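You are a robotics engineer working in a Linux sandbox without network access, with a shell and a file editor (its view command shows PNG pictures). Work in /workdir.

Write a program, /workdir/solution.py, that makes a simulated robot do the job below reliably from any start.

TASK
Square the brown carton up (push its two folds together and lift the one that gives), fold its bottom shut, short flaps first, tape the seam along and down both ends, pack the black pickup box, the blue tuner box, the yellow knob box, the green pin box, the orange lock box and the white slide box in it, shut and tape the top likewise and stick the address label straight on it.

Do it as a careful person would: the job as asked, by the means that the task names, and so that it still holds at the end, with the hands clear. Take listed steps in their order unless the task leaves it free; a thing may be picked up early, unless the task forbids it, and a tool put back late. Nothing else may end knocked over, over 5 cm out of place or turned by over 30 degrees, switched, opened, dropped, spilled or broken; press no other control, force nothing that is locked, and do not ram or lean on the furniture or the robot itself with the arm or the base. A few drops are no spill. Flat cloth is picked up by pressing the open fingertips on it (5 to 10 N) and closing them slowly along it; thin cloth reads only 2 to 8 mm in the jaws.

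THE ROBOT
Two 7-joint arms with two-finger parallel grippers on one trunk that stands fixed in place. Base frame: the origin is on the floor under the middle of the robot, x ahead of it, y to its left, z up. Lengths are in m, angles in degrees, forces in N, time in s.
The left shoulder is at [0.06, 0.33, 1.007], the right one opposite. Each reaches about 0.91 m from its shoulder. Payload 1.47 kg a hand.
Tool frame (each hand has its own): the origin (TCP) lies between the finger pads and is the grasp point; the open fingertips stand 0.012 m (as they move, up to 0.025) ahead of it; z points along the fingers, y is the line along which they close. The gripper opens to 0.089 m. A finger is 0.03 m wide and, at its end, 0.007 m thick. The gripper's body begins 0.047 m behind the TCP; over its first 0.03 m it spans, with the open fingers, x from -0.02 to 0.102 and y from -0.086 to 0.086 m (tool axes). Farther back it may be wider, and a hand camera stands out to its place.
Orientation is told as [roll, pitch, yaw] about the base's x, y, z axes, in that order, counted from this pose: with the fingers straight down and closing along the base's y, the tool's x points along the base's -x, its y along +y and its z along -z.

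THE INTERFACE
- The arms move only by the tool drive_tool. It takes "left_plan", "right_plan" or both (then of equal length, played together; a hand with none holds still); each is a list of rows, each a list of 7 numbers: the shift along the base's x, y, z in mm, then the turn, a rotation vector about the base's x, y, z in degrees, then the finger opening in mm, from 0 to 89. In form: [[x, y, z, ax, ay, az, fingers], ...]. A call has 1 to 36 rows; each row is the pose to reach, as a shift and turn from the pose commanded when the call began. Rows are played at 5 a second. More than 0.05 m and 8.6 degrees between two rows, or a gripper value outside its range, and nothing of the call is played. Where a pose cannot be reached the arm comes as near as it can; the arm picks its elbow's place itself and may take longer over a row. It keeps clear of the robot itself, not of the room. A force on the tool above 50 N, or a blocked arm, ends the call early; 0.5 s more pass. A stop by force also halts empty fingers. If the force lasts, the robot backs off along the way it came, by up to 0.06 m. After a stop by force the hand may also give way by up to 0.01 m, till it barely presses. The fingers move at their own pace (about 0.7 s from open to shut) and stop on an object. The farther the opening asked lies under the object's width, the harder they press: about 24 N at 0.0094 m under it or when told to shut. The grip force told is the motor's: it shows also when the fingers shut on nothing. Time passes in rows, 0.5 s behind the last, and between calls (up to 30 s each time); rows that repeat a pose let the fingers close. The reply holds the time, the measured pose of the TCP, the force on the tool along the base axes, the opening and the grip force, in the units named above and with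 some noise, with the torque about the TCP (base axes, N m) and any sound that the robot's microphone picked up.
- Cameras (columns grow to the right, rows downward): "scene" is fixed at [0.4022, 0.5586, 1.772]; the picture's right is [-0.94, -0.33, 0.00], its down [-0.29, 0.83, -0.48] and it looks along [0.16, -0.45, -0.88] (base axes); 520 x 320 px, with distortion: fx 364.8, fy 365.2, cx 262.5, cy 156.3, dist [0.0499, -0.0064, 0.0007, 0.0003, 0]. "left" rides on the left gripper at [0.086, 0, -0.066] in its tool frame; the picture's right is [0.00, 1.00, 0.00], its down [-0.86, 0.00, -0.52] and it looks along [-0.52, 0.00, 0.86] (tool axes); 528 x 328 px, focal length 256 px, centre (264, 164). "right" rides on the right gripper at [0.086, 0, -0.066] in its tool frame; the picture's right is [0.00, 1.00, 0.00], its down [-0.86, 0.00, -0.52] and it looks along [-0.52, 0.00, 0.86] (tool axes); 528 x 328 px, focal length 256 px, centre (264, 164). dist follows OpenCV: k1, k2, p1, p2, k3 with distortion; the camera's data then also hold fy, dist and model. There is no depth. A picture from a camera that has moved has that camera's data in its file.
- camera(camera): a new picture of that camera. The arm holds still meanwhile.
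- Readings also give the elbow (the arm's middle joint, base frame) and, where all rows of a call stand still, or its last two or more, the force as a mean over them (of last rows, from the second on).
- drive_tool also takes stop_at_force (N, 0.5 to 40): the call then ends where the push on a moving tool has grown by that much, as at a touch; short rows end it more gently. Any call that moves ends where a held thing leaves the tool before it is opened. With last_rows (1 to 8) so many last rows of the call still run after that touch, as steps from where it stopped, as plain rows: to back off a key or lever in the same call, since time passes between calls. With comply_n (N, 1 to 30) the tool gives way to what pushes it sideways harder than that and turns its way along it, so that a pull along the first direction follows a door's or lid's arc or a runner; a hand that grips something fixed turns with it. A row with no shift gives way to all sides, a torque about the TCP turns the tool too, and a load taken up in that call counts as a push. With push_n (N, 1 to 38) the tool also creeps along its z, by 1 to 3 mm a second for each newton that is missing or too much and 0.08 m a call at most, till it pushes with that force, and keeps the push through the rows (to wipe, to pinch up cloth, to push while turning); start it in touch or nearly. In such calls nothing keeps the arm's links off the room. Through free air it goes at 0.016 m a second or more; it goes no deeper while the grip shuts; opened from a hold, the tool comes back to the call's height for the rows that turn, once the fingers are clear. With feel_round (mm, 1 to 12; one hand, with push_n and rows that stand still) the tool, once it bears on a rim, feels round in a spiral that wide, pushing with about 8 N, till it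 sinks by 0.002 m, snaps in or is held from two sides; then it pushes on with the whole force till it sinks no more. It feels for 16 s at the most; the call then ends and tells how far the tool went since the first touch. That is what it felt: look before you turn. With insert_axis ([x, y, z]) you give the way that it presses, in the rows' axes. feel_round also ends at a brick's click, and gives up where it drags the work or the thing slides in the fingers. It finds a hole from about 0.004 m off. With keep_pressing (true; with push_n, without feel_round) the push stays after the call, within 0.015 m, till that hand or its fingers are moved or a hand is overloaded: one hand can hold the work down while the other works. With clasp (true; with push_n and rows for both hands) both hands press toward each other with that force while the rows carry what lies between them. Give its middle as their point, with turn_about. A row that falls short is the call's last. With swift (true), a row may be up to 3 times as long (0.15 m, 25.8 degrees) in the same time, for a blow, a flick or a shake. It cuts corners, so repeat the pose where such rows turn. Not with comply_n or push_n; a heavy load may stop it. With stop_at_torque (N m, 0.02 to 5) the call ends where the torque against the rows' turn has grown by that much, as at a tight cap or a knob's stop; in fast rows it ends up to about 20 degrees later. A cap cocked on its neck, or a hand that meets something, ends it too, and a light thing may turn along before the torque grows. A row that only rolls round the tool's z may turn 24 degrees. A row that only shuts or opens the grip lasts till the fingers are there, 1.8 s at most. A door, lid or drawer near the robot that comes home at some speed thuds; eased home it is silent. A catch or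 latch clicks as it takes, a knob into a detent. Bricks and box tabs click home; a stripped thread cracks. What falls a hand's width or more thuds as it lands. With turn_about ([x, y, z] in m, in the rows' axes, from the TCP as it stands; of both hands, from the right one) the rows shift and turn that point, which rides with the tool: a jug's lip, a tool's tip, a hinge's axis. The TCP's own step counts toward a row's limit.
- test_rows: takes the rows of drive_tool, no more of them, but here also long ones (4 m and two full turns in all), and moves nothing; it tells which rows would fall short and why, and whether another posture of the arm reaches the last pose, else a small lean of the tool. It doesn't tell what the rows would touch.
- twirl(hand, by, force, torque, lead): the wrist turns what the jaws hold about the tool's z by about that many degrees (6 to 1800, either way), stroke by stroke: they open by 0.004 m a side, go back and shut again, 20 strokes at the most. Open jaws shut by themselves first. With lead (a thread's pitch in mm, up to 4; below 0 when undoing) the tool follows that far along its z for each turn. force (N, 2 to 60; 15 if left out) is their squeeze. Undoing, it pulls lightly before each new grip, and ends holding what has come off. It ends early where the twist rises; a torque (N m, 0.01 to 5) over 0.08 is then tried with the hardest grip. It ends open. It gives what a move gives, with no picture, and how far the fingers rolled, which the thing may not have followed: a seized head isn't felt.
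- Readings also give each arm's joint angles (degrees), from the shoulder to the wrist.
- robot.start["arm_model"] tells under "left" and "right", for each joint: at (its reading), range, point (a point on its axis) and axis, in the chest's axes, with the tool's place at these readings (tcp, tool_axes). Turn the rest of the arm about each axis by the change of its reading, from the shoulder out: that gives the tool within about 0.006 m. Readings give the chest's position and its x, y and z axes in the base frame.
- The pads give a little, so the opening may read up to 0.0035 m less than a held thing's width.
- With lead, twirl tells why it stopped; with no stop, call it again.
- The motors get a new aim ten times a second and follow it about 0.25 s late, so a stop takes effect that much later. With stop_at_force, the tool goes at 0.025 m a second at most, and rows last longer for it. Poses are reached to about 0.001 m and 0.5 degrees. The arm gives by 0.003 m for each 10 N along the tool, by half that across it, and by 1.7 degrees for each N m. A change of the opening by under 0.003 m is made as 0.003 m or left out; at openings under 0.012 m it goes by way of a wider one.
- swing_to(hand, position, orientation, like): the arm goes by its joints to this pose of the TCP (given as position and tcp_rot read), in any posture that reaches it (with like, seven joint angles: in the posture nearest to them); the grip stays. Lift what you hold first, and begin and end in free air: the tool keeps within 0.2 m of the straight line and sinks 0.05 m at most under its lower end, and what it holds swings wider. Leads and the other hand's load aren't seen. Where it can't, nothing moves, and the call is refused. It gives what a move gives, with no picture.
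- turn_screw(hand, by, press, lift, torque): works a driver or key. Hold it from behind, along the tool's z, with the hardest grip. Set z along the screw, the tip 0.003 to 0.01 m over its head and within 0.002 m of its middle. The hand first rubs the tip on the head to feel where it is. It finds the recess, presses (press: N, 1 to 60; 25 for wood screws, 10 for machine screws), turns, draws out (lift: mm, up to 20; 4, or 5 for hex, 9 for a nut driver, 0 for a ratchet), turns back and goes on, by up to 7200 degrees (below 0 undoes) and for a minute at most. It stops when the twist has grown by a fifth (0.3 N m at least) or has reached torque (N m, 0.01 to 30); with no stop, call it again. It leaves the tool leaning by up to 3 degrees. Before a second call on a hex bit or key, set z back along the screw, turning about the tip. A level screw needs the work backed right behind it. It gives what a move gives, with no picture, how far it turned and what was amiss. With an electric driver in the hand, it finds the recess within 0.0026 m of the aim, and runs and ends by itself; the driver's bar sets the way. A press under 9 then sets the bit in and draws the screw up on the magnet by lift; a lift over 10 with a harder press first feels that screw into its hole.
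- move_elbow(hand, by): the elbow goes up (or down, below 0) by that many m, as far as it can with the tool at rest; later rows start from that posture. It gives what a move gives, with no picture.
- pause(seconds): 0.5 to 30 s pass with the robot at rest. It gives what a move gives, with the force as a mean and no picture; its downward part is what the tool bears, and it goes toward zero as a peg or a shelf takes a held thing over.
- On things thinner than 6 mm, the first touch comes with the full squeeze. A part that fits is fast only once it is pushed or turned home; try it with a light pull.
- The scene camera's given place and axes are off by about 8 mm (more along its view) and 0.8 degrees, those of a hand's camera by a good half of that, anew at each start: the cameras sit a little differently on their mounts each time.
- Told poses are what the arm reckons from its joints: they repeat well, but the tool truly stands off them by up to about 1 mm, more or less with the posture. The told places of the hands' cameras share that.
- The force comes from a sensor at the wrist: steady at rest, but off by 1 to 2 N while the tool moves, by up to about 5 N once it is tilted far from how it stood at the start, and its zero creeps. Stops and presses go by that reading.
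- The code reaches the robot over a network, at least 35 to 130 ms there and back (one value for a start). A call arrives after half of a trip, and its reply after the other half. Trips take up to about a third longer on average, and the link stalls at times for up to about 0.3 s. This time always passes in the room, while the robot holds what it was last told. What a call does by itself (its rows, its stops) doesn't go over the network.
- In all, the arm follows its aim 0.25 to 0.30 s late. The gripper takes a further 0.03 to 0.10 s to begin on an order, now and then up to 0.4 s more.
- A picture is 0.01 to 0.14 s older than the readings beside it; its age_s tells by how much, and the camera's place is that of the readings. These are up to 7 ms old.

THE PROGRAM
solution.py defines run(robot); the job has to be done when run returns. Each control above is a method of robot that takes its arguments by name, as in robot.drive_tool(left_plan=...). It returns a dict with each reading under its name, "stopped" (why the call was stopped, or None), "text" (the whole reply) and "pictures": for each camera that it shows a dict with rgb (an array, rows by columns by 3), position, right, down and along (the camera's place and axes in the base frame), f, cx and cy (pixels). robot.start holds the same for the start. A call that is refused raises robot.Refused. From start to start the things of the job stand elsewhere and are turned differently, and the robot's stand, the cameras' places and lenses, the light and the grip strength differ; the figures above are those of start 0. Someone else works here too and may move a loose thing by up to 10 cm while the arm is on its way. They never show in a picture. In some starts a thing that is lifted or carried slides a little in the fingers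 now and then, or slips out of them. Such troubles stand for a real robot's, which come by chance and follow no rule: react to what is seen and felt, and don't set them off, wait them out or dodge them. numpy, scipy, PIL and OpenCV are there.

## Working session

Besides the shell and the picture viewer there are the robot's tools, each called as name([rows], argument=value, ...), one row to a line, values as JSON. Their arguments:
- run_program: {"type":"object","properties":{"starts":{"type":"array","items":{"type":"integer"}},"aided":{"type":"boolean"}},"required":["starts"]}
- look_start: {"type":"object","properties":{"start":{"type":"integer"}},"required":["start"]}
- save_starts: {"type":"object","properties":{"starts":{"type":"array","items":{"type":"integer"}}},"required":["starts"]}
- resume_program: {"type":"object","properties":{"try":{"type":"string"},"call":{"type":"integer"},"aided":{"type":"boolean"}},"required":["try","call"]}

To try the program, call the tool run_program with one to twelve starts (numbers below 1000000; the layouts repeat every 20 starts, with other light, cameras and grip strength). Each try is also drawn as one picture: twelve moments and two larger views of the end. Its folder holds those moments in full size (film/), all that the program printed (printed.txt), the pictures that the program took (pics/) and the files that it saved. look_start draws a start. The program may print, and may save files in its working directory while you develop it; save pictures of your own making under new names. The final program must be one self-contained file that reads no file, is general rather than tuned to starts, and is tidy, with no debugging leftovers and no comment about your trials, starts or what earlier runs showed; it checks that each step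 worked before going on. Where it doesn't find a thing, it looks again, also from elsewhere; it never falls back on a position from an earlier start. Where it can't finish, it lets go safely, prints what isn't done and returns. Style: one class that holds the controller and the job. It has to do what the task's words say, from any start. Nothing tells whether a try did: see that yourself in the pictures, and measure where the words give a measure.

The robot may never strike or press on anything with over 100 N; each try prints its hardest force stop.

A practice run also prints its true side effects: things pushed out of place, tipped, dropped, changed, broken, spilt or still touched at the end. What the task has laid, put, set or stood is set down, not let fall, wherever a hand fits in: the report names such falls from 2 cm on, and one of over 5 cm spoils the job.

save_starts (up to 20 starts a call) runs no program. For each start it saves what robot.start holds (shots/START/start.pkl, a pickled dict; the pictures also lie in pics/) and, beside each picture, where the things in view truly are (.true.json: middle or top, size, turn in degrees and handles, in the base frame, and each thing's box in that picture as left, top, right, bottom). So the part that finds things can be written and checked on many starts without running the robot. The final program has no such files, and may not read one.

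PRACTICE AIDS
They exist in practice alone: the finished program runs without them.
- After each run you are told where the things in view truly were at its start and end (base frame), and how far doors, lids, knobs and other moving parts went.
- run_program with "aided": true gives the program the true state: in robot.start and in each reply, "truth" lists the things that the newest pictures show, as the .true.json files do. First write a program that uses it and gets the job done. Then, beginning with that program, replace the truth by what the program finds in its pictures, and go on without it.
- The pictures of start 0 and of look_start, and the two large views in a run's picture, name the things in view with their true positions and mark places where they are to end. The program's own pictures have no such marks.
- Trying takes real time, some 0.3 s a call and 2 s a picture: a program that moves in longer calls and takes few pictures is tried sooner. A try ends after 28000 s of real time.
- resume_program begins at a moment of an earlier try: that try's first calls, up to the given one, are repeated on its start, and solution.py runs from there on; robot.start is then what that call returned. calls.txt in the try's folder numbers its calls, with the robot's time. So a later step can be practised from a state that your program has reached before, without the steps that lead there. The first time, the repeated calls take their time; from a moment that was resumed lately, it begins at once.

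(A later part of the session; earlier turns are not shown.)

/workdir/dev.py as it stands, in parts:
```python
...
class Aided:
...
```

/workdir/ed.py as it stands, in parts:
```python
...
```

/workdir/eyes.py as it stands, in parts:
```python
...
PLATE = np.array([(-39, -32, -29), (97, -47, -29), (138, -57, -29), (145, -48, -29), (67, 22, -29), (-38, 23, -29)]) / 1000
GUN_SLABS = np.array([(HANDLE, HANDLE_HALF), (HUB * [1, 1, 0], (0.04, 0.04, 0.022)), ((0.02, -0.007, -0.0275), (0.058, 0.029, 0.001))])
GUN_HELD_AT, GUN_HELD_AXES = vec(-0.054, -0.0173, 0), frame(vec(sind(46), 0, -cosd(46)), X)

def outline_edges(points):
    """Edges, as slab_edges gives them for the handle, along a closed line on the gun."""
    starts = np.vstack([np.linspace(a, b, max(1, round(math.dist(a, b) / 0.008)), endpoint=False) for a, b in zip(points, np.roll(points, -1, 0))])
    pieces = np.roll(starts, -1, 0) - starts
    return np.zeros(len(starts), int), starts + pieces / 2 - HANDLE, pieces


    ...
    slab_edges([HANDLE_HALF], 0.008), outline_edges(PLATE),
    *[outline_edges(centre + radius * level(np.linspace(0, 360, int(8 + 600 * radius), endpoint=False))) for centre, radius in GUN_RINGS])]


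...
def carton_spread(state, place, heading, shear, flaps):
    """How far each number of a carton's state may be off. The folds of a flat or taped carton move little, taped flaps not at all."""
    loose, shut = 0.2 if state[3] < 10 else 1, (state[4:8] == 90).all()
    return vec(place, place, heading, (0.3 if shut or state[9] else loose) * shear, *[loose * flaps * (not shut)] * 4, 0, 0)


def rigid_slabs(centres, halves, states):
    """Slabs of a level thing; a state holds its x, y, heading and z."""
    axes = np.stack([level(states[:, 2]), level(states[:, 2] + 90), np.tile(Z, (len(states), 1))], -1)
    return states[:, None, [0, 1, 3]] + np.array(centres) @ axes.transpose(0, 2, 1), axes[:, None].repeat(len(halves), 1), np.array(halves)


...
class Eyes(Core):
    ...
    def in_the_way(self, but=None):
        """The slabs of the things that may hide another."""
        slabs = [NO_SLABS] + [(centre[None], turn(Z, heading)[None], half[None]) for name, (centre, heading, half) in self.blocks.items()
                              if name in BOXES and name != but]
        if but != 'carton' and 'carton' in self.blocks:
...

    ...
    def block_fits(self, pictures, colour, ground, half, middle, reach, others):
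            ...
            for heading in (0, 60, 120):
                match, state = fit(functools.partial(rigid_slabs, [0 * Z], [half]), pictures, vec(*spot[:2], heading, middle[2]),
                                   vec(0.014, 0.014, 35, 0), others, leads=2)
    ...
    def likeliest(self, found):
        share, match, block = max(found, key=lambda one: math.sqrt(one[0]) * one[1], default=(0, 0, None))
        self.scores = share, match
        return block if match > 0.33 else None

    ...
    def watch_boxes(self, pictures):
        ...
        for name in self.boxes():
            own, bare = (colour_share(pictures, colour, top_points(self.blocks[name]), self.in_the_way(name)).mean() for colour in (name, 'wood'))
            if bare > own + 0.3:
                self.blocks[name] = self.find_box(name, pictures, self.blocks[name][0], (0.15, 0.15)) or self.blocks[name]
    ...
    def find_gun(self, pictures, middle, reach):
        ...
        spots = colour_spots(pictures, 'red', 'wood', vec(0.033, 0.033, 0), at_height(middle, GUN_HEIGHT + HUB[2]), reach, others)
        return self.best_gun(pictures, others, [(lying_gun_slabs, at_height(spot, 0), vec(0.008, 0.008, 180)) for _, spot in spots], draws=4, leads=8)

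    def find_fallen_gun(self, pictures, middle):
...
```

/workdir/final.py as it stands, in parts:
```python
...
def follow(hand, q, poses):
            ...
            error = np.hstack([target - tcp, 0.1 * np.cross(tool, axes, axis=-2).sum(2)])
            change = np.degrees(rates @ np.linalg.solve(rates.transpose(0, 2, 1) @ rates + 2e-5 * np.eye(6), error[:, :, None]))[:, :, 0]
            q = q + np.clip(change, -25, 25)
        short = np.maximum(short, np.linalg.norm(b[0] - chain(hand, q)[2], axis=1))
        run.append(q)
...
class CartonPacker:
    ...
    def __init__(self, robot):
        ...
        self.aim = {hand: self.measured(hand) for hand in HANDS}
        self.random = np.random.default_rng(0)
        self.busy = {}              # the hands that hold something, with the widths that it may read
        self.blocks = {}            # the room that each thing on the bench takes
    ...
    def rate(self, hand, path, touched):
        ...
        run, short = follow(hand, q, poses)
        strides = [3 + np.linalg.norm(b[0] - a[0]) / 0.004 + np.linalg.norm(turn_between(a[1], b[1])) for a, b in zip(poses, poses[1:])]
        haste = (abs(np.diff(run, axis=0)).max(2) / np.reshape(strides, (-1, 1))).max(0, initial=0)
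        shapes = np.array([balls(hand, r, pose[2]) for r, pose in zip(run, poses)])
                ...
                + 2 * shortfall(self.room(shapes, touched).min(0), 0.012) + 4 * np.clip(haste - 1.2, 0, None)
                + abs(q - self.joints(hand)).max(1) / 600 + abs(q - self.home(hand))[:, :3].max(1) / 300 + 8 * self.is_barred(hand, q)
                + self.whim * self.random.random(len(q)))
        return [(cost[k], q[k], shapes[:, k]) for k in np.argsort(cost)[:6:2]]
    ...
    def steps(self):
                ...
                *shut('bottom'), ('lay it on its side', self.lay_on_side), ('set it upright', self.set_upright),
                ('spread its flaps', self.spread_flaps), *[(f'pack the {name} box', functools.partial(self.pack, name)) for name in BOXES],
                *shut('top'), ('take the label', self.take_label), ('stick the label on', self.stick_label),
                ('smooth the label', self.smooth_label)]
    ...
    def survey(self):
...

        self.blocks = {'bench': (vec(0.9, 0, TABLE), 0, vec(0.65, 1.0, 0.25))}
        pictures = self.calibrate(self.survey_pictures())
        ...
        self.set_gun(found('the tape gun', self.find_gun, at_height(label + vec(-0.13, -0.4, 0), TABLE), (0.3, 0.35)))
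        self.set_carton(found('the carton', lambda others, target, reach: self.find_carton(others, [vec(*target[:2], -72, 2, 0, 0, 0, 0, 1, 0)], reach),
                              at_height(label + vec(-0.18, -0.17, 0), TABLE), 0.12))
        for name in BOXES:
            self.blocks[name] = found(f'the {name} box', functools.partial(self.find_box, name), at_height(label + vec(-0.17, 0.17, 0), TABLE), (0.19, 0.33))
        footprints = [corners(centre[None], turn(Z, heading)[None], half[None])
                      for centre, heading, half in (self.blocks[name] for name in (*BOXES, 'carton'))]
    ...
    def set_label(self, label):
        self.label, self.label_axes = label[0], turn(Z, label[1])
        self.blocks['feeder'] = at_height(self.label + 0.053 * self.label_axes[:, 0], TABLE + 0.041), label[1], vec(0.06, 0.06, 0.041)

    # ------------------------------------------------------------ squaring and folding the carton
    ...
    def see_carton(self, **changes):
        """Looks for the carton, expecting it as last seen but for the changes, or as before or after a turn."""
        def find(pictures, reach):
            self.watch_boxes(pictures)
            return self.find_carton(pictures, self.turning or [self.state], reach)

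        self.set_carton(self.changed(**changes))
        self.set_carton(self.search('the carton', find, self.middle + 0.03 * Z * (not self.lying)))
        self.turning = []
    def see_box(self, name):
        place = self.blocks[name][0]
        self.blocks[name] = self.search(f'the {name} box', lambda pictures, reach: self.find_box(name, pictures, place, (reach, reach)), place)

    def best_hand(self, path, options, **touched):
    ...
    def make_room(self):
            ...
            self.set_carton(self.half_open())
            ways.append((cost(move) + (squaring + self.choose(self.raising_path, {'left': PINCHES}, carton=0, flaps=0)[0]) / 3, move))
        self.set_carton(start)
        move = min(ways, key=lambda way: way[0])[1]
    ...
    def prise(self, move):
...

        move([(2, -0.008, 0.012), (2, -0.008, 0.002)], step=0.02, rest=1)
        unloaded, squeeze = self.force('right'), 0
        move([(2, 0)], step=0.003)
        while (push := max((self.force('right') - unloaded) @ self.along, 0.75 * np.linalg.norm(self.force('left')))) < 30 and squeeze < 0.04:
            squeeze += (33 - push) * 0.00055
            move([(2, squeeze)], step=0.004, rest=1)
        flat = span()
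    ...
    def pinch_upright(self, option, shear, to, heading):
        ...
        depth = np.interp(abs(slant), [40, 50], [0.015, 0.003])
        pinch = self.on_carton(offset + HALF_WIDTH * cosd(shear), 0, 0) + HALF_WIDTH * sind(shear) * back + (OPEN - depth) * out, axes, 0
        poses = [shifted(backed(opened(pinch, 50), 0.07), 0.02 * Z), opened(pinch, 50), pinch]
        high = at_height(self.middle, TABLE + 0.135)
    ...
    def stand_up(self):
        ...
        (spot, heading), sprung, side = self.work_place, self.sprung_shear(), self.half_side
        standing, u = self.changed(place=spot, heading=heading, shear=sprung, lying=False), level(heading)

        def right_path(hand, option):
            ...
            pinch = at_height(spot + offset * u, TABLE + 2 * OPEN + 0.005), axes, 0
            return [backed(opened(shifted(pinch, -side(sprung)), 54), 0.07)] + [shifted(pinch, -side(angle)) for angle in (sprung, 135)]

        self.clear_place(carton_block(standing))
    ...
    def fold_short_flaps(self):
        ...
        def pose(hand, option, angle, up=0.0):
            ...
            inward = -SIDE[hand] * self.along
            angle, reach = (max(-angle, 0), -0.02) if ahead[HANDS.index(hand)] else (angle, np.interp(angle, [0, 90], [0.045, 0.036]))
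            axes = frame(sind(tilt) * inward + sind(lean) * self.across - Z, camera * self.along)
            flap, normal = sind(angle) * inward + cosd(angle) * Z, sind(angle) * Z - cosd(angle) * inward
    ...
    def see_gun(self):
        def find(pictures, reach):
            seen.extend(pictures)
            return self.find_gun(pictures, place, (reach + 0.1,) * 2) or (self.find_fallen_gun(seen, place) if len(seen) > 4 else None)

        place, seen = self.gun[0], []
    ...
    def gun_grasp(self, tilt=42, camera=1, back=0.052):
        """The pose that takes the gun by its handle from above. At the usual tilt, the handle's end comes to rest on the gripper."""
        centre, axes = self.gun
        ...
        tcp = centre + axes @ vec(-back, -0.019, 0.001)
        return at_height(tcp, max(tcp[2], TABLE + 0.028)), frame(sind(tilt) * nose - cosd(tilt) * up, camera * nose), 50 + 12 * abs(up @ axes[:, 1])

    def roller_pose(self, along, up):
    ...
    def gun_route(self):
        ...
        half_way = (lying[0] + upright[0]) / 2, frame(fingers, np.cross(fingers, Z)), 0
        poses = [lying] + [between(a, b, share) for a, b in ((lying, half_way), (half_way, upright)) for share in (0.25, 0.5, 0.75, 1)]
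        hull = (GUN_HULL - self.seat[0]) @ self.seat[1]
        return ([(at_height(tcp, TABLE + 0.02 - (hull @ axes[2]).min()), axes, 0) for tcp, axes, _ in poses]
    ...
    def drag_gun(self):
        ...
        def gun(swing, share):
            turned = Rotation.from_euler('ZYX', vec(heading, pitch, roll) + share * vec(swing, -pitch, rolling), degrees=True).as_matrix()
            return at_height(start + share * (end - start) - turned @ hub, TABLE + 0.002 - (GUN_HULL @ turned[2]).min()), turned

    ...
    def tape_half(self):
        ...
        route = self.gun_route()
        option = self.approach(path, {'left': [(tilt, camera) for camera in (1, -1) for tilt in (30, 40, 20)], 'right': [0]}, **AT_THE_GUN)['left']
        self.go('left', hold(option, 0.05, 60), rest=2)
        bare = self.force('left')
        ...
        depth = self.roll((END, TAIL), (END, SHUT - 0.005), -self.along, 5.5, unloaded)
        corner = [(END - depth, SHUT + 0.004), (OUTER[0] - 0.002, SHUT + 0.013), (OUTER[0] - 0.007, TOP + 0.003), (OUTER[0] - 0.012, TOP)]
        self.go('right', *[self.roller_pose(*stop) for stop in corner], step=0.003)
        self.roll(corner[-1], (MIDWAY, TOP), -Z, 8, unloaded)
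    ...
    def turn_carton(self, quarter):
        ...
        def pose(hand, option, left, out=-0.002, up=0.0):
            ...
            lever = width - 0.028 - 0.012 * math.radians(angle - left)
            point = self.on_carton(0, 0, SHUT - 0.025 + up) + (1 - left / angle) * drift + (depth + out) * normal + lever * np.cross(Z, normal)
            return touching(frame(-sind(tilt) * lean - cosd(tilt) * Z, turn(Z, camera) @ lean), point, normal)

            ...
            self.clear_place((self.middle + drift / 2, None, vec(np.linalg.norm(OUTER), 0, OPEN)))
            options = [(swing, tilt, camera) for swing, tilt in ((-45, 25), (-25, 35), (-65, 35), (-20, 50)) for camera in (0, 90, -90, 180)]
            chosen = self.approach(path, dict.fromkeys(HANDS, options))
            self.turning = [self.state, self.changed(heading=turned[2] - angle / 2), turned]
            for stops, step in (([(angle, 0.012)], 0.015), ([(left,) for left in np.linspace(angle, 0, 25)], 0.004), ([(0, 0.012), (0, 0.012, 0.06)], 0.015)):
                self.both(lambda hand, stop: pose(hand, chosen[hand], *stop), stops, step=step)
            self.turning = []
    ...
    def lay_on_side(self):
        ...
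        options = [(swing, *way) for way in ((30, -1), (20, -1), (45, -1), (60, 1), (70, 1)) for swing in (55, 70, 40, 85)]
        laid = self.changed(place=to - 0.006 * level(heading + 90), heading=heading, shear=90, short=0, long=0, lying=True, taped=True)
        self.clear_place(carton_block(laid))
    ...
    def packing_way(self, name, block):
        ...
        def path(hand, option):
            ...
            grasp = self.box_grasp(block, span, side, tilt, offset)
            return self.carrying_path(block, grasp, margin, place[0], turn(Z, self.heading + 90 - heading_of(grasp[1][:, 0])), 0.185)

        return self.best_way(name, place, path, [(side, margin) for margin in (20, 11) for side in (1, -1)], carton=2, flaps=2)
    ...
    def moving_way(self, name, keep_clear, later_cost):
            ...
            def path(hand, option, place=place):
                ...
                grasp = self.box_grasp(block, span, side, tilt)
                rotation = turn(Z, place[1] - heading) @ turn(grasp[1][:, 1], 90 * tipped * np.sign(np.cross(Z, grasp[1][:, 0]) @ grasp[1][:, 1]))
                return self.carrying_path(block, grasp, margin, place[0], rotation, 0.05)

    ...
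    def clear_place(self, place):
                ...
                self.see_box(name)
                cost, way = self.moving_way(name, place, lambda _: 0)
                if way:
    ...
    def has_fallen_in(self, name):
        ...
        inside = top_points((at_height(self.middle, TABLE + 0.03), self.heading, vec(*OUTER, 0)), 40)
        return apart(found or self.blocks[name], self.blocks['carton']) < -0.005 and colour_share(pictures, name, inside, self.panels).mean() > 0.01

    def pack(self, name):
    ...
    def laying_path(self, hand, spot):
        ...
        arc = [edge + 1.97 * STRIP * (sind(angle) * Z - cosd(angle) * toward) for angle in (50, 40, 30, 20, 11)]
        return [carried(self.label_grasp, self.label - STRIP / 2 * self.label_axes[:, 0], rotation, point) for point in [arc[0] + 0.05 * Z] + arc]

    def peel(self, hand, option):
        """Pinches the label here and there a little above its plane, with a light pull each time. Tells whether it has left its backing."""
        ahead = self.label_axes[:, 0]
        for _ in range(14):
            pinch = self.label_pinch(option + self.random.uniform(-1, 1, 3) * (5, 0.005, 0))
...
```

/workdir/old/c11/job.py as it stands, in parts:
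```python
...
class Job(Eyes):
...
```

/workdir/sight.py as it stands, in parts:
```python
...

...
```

```bash
cd /workdir && cat > /tmp/e.py <<'EOF'
from ed import Ed
with Ed('core.py') as e:
    e.rep("""            change = np.degrees(rates @ np.linalg.solve(rates.transpose(0, 2, 1) @ rates + 2e-5 * np.eye(6), error[:, :, None]))[:, :, 0]
            q = q + np.clip(change, -25, 25)
""","""            change = rates @ np.linalg.solve(rates.transpose(0, 2, 1) @ rates + 2e-5 * np.eye(6), error[:, :, None])
            q = q + np.clip(np.degrees(change[:, :, 0]), -25, 25)
""")
    e.rep("""np.linalg.norm(turn_between(a[1], b[1])) for a, b in zip(poses, poses[1:])]""","""np.linalg.norm(turn_between(a[1], b[1]))
                   for a, b in zip(poses, poses[1:])]""")
    e.rep(""" / 300 + 8 * self.is_barred(hand, q)
                + self.whim""",""" / 300
                + 8 * self.is_barred(hand, q) + self.whim""")
with Ed('sight.py') as e:
    e.rep("[0, :-1] > 0.9 for a, _, pixels, _ in pairs])","[0, :-1] > 0.9\n                             for a, _, pixels, _ in pairs])")
    e.rep("    random, masks = np.random.default_rng(0), [cv2","    random = np.random.default_rng(0)\n    masks = [cv2")
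    e.rep(""".sum(1) * np.linalg.norm(pixels[:, 0] - pixels[:, -1], axis=1)
""",""".sum(1)
                    * np.linalg.norm(pixels[:, 0] - pixels[:, -1], axis=1)
""")
with Ed('eyes.py') as e:
    e.rep("(0.04, 0.04, 0.022)), ((0.02,","(0.04, 0.04, 0.022)),\n                      ((0.02,")
    e.rep("endpoint=False) for a, b in zip(points,","endpoint=False)\n                        for a, b in zip(points,")
    e.rep("endpoint=False))) for centre, radius in GUN_RINGS])]","endpoint=False)))\n      for centre, radius in GUN_RINGS])]")
    e.rep('''may be off. The folds of a flat or taped carton move little, taped flaps not at all."""''','''may be off.

    The folds of a flat or taped carton move little, taped flaps not at all."""''')
    e.rep("""    return states[:, None, [0, 1, 3]] + np.array(centres) @ axes.transpose(0, 2, 1), axes[:, None].repeat(len(halves), 1), np.array(halves)
""","""    return states[:, None, [0, 1, 3]], axes[:, None], half[None]
""")
    e.rep('''def rigid_slabs(centres, halves, states):
    """Slabs of a level thing; a state''','''def block_slabs(half, states):
    """A level block of those half sizes; a state''')
    e.rep("functools.partial(rigid_slabs, [0 * Z], [half])","functools.partial(block_slabs, half)",2)
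    e.rep("""half[None]) for name, (centre, heading, half) in self.blocks.items()
                              if name in BOXES""","""half[None])
                              for name, (centre, heading, half) in self.blocks.items() if name in BOXES""")
    e.rep(""".mean() for colour in (name, 'wood'))""",""".mean()\n                         for colour in (name, 'wood'))""")
    e.rep("""        return self.best_gun(pictures, others, [(lying_gun_slabs, at_height(spot, 0), vec(0.008, 0.008, 180)) for _, spot in spots], draws=4, leads=8)
""","""        tries = [(lying_gun_slabs, at_height(spot, 0), vec(0.008, 0.008, 180)) for _, spot in spots]
        return self.best_gun(pictures, others, tries, draws=4, leads=8)
""")
    e.rep("""        share, match, block = max(found, key=lambda one: math.sqrt(one[0]) * one[1], default=(0, 0, None))
        self.scores = share, match
""","""        _, match, block = max(found, key=lambda one: math.sqrt(one[0]) * one[1], default=(0, 0, None))
        self.scores = _, match
""")
with Ed('job.py') as e:
    e.rep("""self.spread_flaps), *[(f'pack""","""self.spread_flaps),\n                *[(f'pack""")
    e.rep("""        self.blocks = {'bench'""","""        def find_flat_carton(others, target, reach):
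            return self.find_carton(others, [vec(*target[:2], -72, 2, 0, 0, 0, 0, 1, 0)], reach)

        self.blocks = {'bench'""")
    e.rep("""        self.set_carton(found('the carton', lambda others, target, reach: self.find_carton(others, [vec(*target[:2], -72, 2, 0, 0, 0, 0, 1, 0)], reach),
                              at_height(label + vec(-0.18, -0.17, 0), TABLE), 0.12))
""","""        self.set_carton(found('the carton', find_flat_carton, at_height(label + vec(-0.18, -0.17, 0), TABLE), 0.12))
""")
    e.rep("functools.partial(self.find_box, name), at_height","functools.partial(self.find_box, name),\n                                      at_height")
    e.rep("""        self.blocks['feeder'] = at_height(self.label + 0.053 * self.label_axes[:, 0], TABLE + 0.041), label[1], vec(0.06, 0.06, 0.041)
""","""        feeder = at_height(self.label + 0.053 * self.label_axes[:, 0], TABLE + 0.041)
        self.blocks['feeder'] = feeder, label[1], vec(0.06, 0.06, 0.041)
""")
    e.rep("""        place = self.blocks[name][0]
        self.blocks[name] = self.search(f'the {name} box', lambda pictures, reach: self.find_box(name, pictures, place, (reach, reach)), place)
""","""        def find(pictures, reach):
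            return self.find_box(name, pictures, place, (reach, reach))

        place = self.blocks[name][0]
        self.blocks[name] = self.search(f'the {name} box', find, place)
""")
    e.rep("""            ways.append((cost(move) + (squaring + self.choose(self.raising_path, {'left': PINCHES}, carton=0, flaps=0)[0]) / 3, move))
""","""            raising = self.choose(self.raising_path, {'left': PINCHES}, carton=0, flaps=0)[0]
            ways.append((cost(move) + (squaring + raising) / 3, move))
""")
    e.rep("""        move([(2, -0.008, 0.012), (2, -0.008, 0.002)], step=0.02, rest=1)
""","""        def push():
            return max((self.force('right') - unloaded) @ self.along, 0.75 * np.linalg.norm(self.force('left')))

        move([(2, -0.008, 0.012), (2, -0.008, 0.002)], step=0.02, rest=1)
""")
    e.rep("""        while (push := max((self.force('right') - unloaded) @ self.along, 0.75 * np.linalg.norm(self.force('left')))) < 30 and squeeze < 0.04:
            squeeze += (33 - push) * 0.00055
""","""        while push() < 30 and squeeze < 0.04:
            squeeze += (33 - push()) * 0.00055
""")
    e.rep(" push {push:.0f} -> "," -> ")
    e.rep("""        pinch = self.on_carton(offset + HALF_WIDTH * cosd(shear), 0, 0) + HALF_WIDTH * sind(shear) * back + (OPEN - depth) * out, axes, 0
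""","""        wall = self.on_carton(offset + HALF_WIDTH * cosd(shear), 0, 0) + HALF_WIDTH * sind(shear) * back
        pinch = wall + (OPEN - depth) * out, axes, 0
""")
    e.rep("""            return [backed(opened(shifted(pinch, -side(sprung)), 54), 0.07)] + [shifted(pinch, -side(angle)) for angle in (sprung, 135)]
""","""            first, last = (shifted(pinch, -side(angle)) for angle in (sprung, 135))
            return [backed(opened(first, 54), 0.07), first, last]
""")
    e.rep("""            angle, reach = (max(-angle, 0), -0.02) if ahead[HANDS.index(hand)] else (angle, np.interp(angle, [0, 90], [0.045, 0.036]))
""","""            reach = np.interp(angle, [0, 90], [0.045, 0.036])
            if ahead[HANDS.index(hand)]:
                angle, reach = max(-angle, 0), -0.02
""")
    e.rep("""            return self.find_gun(pictures, place, (reach + 0.1,) * 2) or (self.find_fallen_gun(seen, place) if len(seen) > 4 else None)
""","""            lying = self.find_gun(pictures, place, (reach + 0.1,) * 2)
            return lying or (self.find_fallen_gun(seen, place) if len(seen) > 4 else None)
""")
    e.rep("from above. At the usual tilt, the handle's end comes to rest on the gripper.","from above. At the usual tilt, the handle's end rests on the gripper.")
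    e.rep("""        return at_height(tcp, max(tcp[2], TABLE + 0.028)), frame(sind(tilt) * nose - cosd(tilt) * up, camera * nose), 50 + 12 * abs(up @ axes[:, 1])
""","""        tool = frame(sind(tilt) * nose - cosd(tilt) * up, camera * nose)
        return at_height(tcp, max(tcp[2], TABLE + 0.028)), tool, 50 + 12 * abs(up @ axes[:, 1])
""")
    e.rep("(half_way, upright)) for share in (0.25","(half_way, upright))\n                           for share in (0.25")
    e.rep("""            turned = Rotation.from_euler('ZYX', vec(heading, pitch, roll) + share * vec(swing, -pitch, rolling), degrees=True).as_matrix()
""","""            angles = vec(heading, pitch, roll) + share * vec(swing, -pitch, rolling)
            turned = Rotation.from_euler('ZYX', angles, degrees=True).as_matrix()
""")
    e.rep("""        option = self.approach(path, {'left': [(tilt, camera) for camera in (1, -1) for tilt in (30, 40, 20)], 'right': [0]}, **AT_THE_GUN)['left']
""","""        options = [(tilt, camera) for camera in (1, -1) for tilt in (30, 40, 20)]
        option = self.approach(path, {'left': options, 'right': [0]}, **AT_THE_GUN)['left']
""")
    e.rep("SHUT + 0.013), (OUTER[0] - 0.007","SHUT + 0.013),\n                  (OUTER[0] - 0.007")
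    e.rep("""            point = self.on_carton(0, 0, SHUT - 0.025 + up) + (1 - left / angle) * drift + (depth + out) * normal + lever * np.cross(Z, normal)
""","""            middle = self.on_carton(0, 0, SHUT - 0.025 + up) + (1 - left / angle) * drift
            point = middle + (depth + out) * normal + lever * np.cross(Z, normal)
""")
    e.rep("(-20, 50)) for camera in (0, 90","(-20, 50))\n                       for camera in (0, 90")
    e.rep("25)], 0.004), ([(0, 0.012),","25)], 0.004),\n                                ([(0, 0.012),")
    e.rep("heading=heading, shear=90, short=0, long=0, lying=True, taped=True)","heading=heading,\n                            shear=90, short=0, long=0, lying=True, taped=True)")
    e.rep("""            return self.carrying_path(block, grasp, margin, place[0], turn(Z, self.heading + 90 - heading_of(grasp[1][:, 0])), 0.185)
""","""            rotation = turn(Z, self.heading + 90 - heading_of(grasp[1][:, 0]))
            return self.carrying_path(block, grasp, margin, place[0], rotation, 0.185)
""")
    e.rep("""                rotation = turn(Z, place[1] - heading) @ turn(grasp[1][:, 1], 90 * tipped * np.sign(np.cross(Z, grasp[1][:, 0]) @ grasp[1][:, 1]))
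""","""                camera, closing, _ = grasp[1].T
                rotation = turn(Z, place[1] - heading) @ turn(closing, 90 * tipped * np.sign(np.cross(Z, camera) @ closing))
""")
    e.rep("""        return apart(found or self.blocks[name], self.blocks['carton']) < -0.005 and colour_share(pictures, name, inside, self.panels).mean() > 0.01
""","""        return (apart(found or self.blocks[name], self.blocks['carton']) < -0.005
                and colour_share(pictures, name, inside, self.panels).mean() > 0.01)
""")
    e.rep("""        return [carried(self.label_grasp, self.label - STRIP / 2 * self.label_axes[:, 0], rotation, point) for point in [arc[0] + 0.05 * Z] + arc]
""","""        pinched = self.label - STRIP / 2 * self.label_axes[:, 0]
        return [carried(self.label_grasp, pinched, rotation, point) for point in [arc[0] + 0.05 * Z] + arc]
""")
    e.rep('''with a light pull each time. Tells whether it has left its backing."""''','''with a light pull each time.

        Tells whether it has left its backing."""''')
    e.rep("                cost, way = self.moving_way(name, place, lambda _: 0)","                _, way = self.moving_way(name, place, lambda _: 0)")
EOF
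PYTHONPATH=. python /tmp/e.py && python build.py && grep -n '.\{133,\}' final.py; grep -ln rigid_slabs *.py; cat > /tmp/lint.py <<'EOF'
import ast,builtins,sys,re
src=open('/workdir/final.py').read(); t=ast.parse(src)
names={n.id for n in ast.walk(t) if isinstance(n,ast.Name) and isinstance(n.ctx,ast.Load)}
attrs={n.attr for n in ast.walk(t) if isinstance(n,ast.Attribute) and isinstance(n.ctx,ast.Load)}
stored={n.id for n in ast.walk(t) if isinstance(n,ast.Name) and isinstance(n.ctx,ast.Store)}|{a.arg for n in ast.walk(t) if isinstance(n,ast.arguments) for a in n.args+n.kwonlyargs+[x for x in (n.vararg,n.kwarg) if x]}|{n.name for n in ast.walk(t) if isinstance(n,(ast.FunctionDef,ast.ClassDef))}|{(a.asname or a.name) for n in ast.walk(t) if isinstance(n,(ast.Import,ast.ImportFrom)) for a in n.names}|{n.name for n in ast.walk(t) if isinstance(n,ast.ExceptHandler)}
print('undefined',names-stored-set(dir(builtins)))
for n in t.body:
    if isinstance(n,ast.FunctionDef) and n.name not in names: print('unused fn',n.name)
    if isinstance(n,ast.Assign):
        for x in ast.walk(n):
            if isinstance(x,ast.Name) and isinstance(x.ctx,ast.Store) and x.id not in names: print('unused const',x.id)
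    if isinstance(n,ast.ClassDef):
        for m in n.body:
            if isinstance(m,ast.FunctionDef) and m.name not in attrs: print('unused method',m.name)
for f in ast.walk(t):
    if isinstance(f,ast.FunctionDef):
        st={n.id for n in ast.walk(f) if isinstance(n,ast.Name) and isinstance(n.ctx,ast.Store)}; ld={n.id for n in ast.walk(f) if isinstance(n,ast.Name) and isinstance(n.ctx,ast.Load)}
        u=st-ld-{'_'}
        if u: print(f.name,'unused',u)
sa={n.attr for n in ast.walk(t) if isinstance(n,ast.Attribute) and isinstance(n.ctx,ast.Store)}
print('attrs never read',sa-attrs)
meth={m.name for n in t.body if isinstance(n,ast.ClassDef) for m in n.body if isinstance(m,ast.FunctionDef)}
print('self attrs undefined',{n.attr for n in ast.walk(t) if isinstance(n,ast.Attribute) and isinstance(n.value,ast.Name) and n.value.id=='self'}-sa-meth)
EOF
python /tmp/lint.py
```

```text
2125 lines, widest 132
t_box.py
t_flat.py
t_gun.py
undefined set()
unused method __init__
attrs never read set()
self attrs undefined set()
```

```bash
cd /workdir && OMP_NUM_THREADS=1 timeout 560 python dry.py 2>&1 | tail -30 | cut -c1-200; cp final.py solution.py
```

```text
 0 car21=6 l-129=5
 1 l-130=5 !!
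 2 l-128=5
 3 l-130=5
 4 l-126=5
 5 l-131=5
 6 car15=5 l-130=5
 7 car17=6 l-127=5
 8 l-131=5 !!
 9 l-129=5
10 l-125=5
11 r-128=5
12 r-129=5
13 l-126=5
14 l-126=5
15 l-127=5
16 l-129=5
17 l-126=5
18 l-128=5
19 car17=6 l-126=5
```

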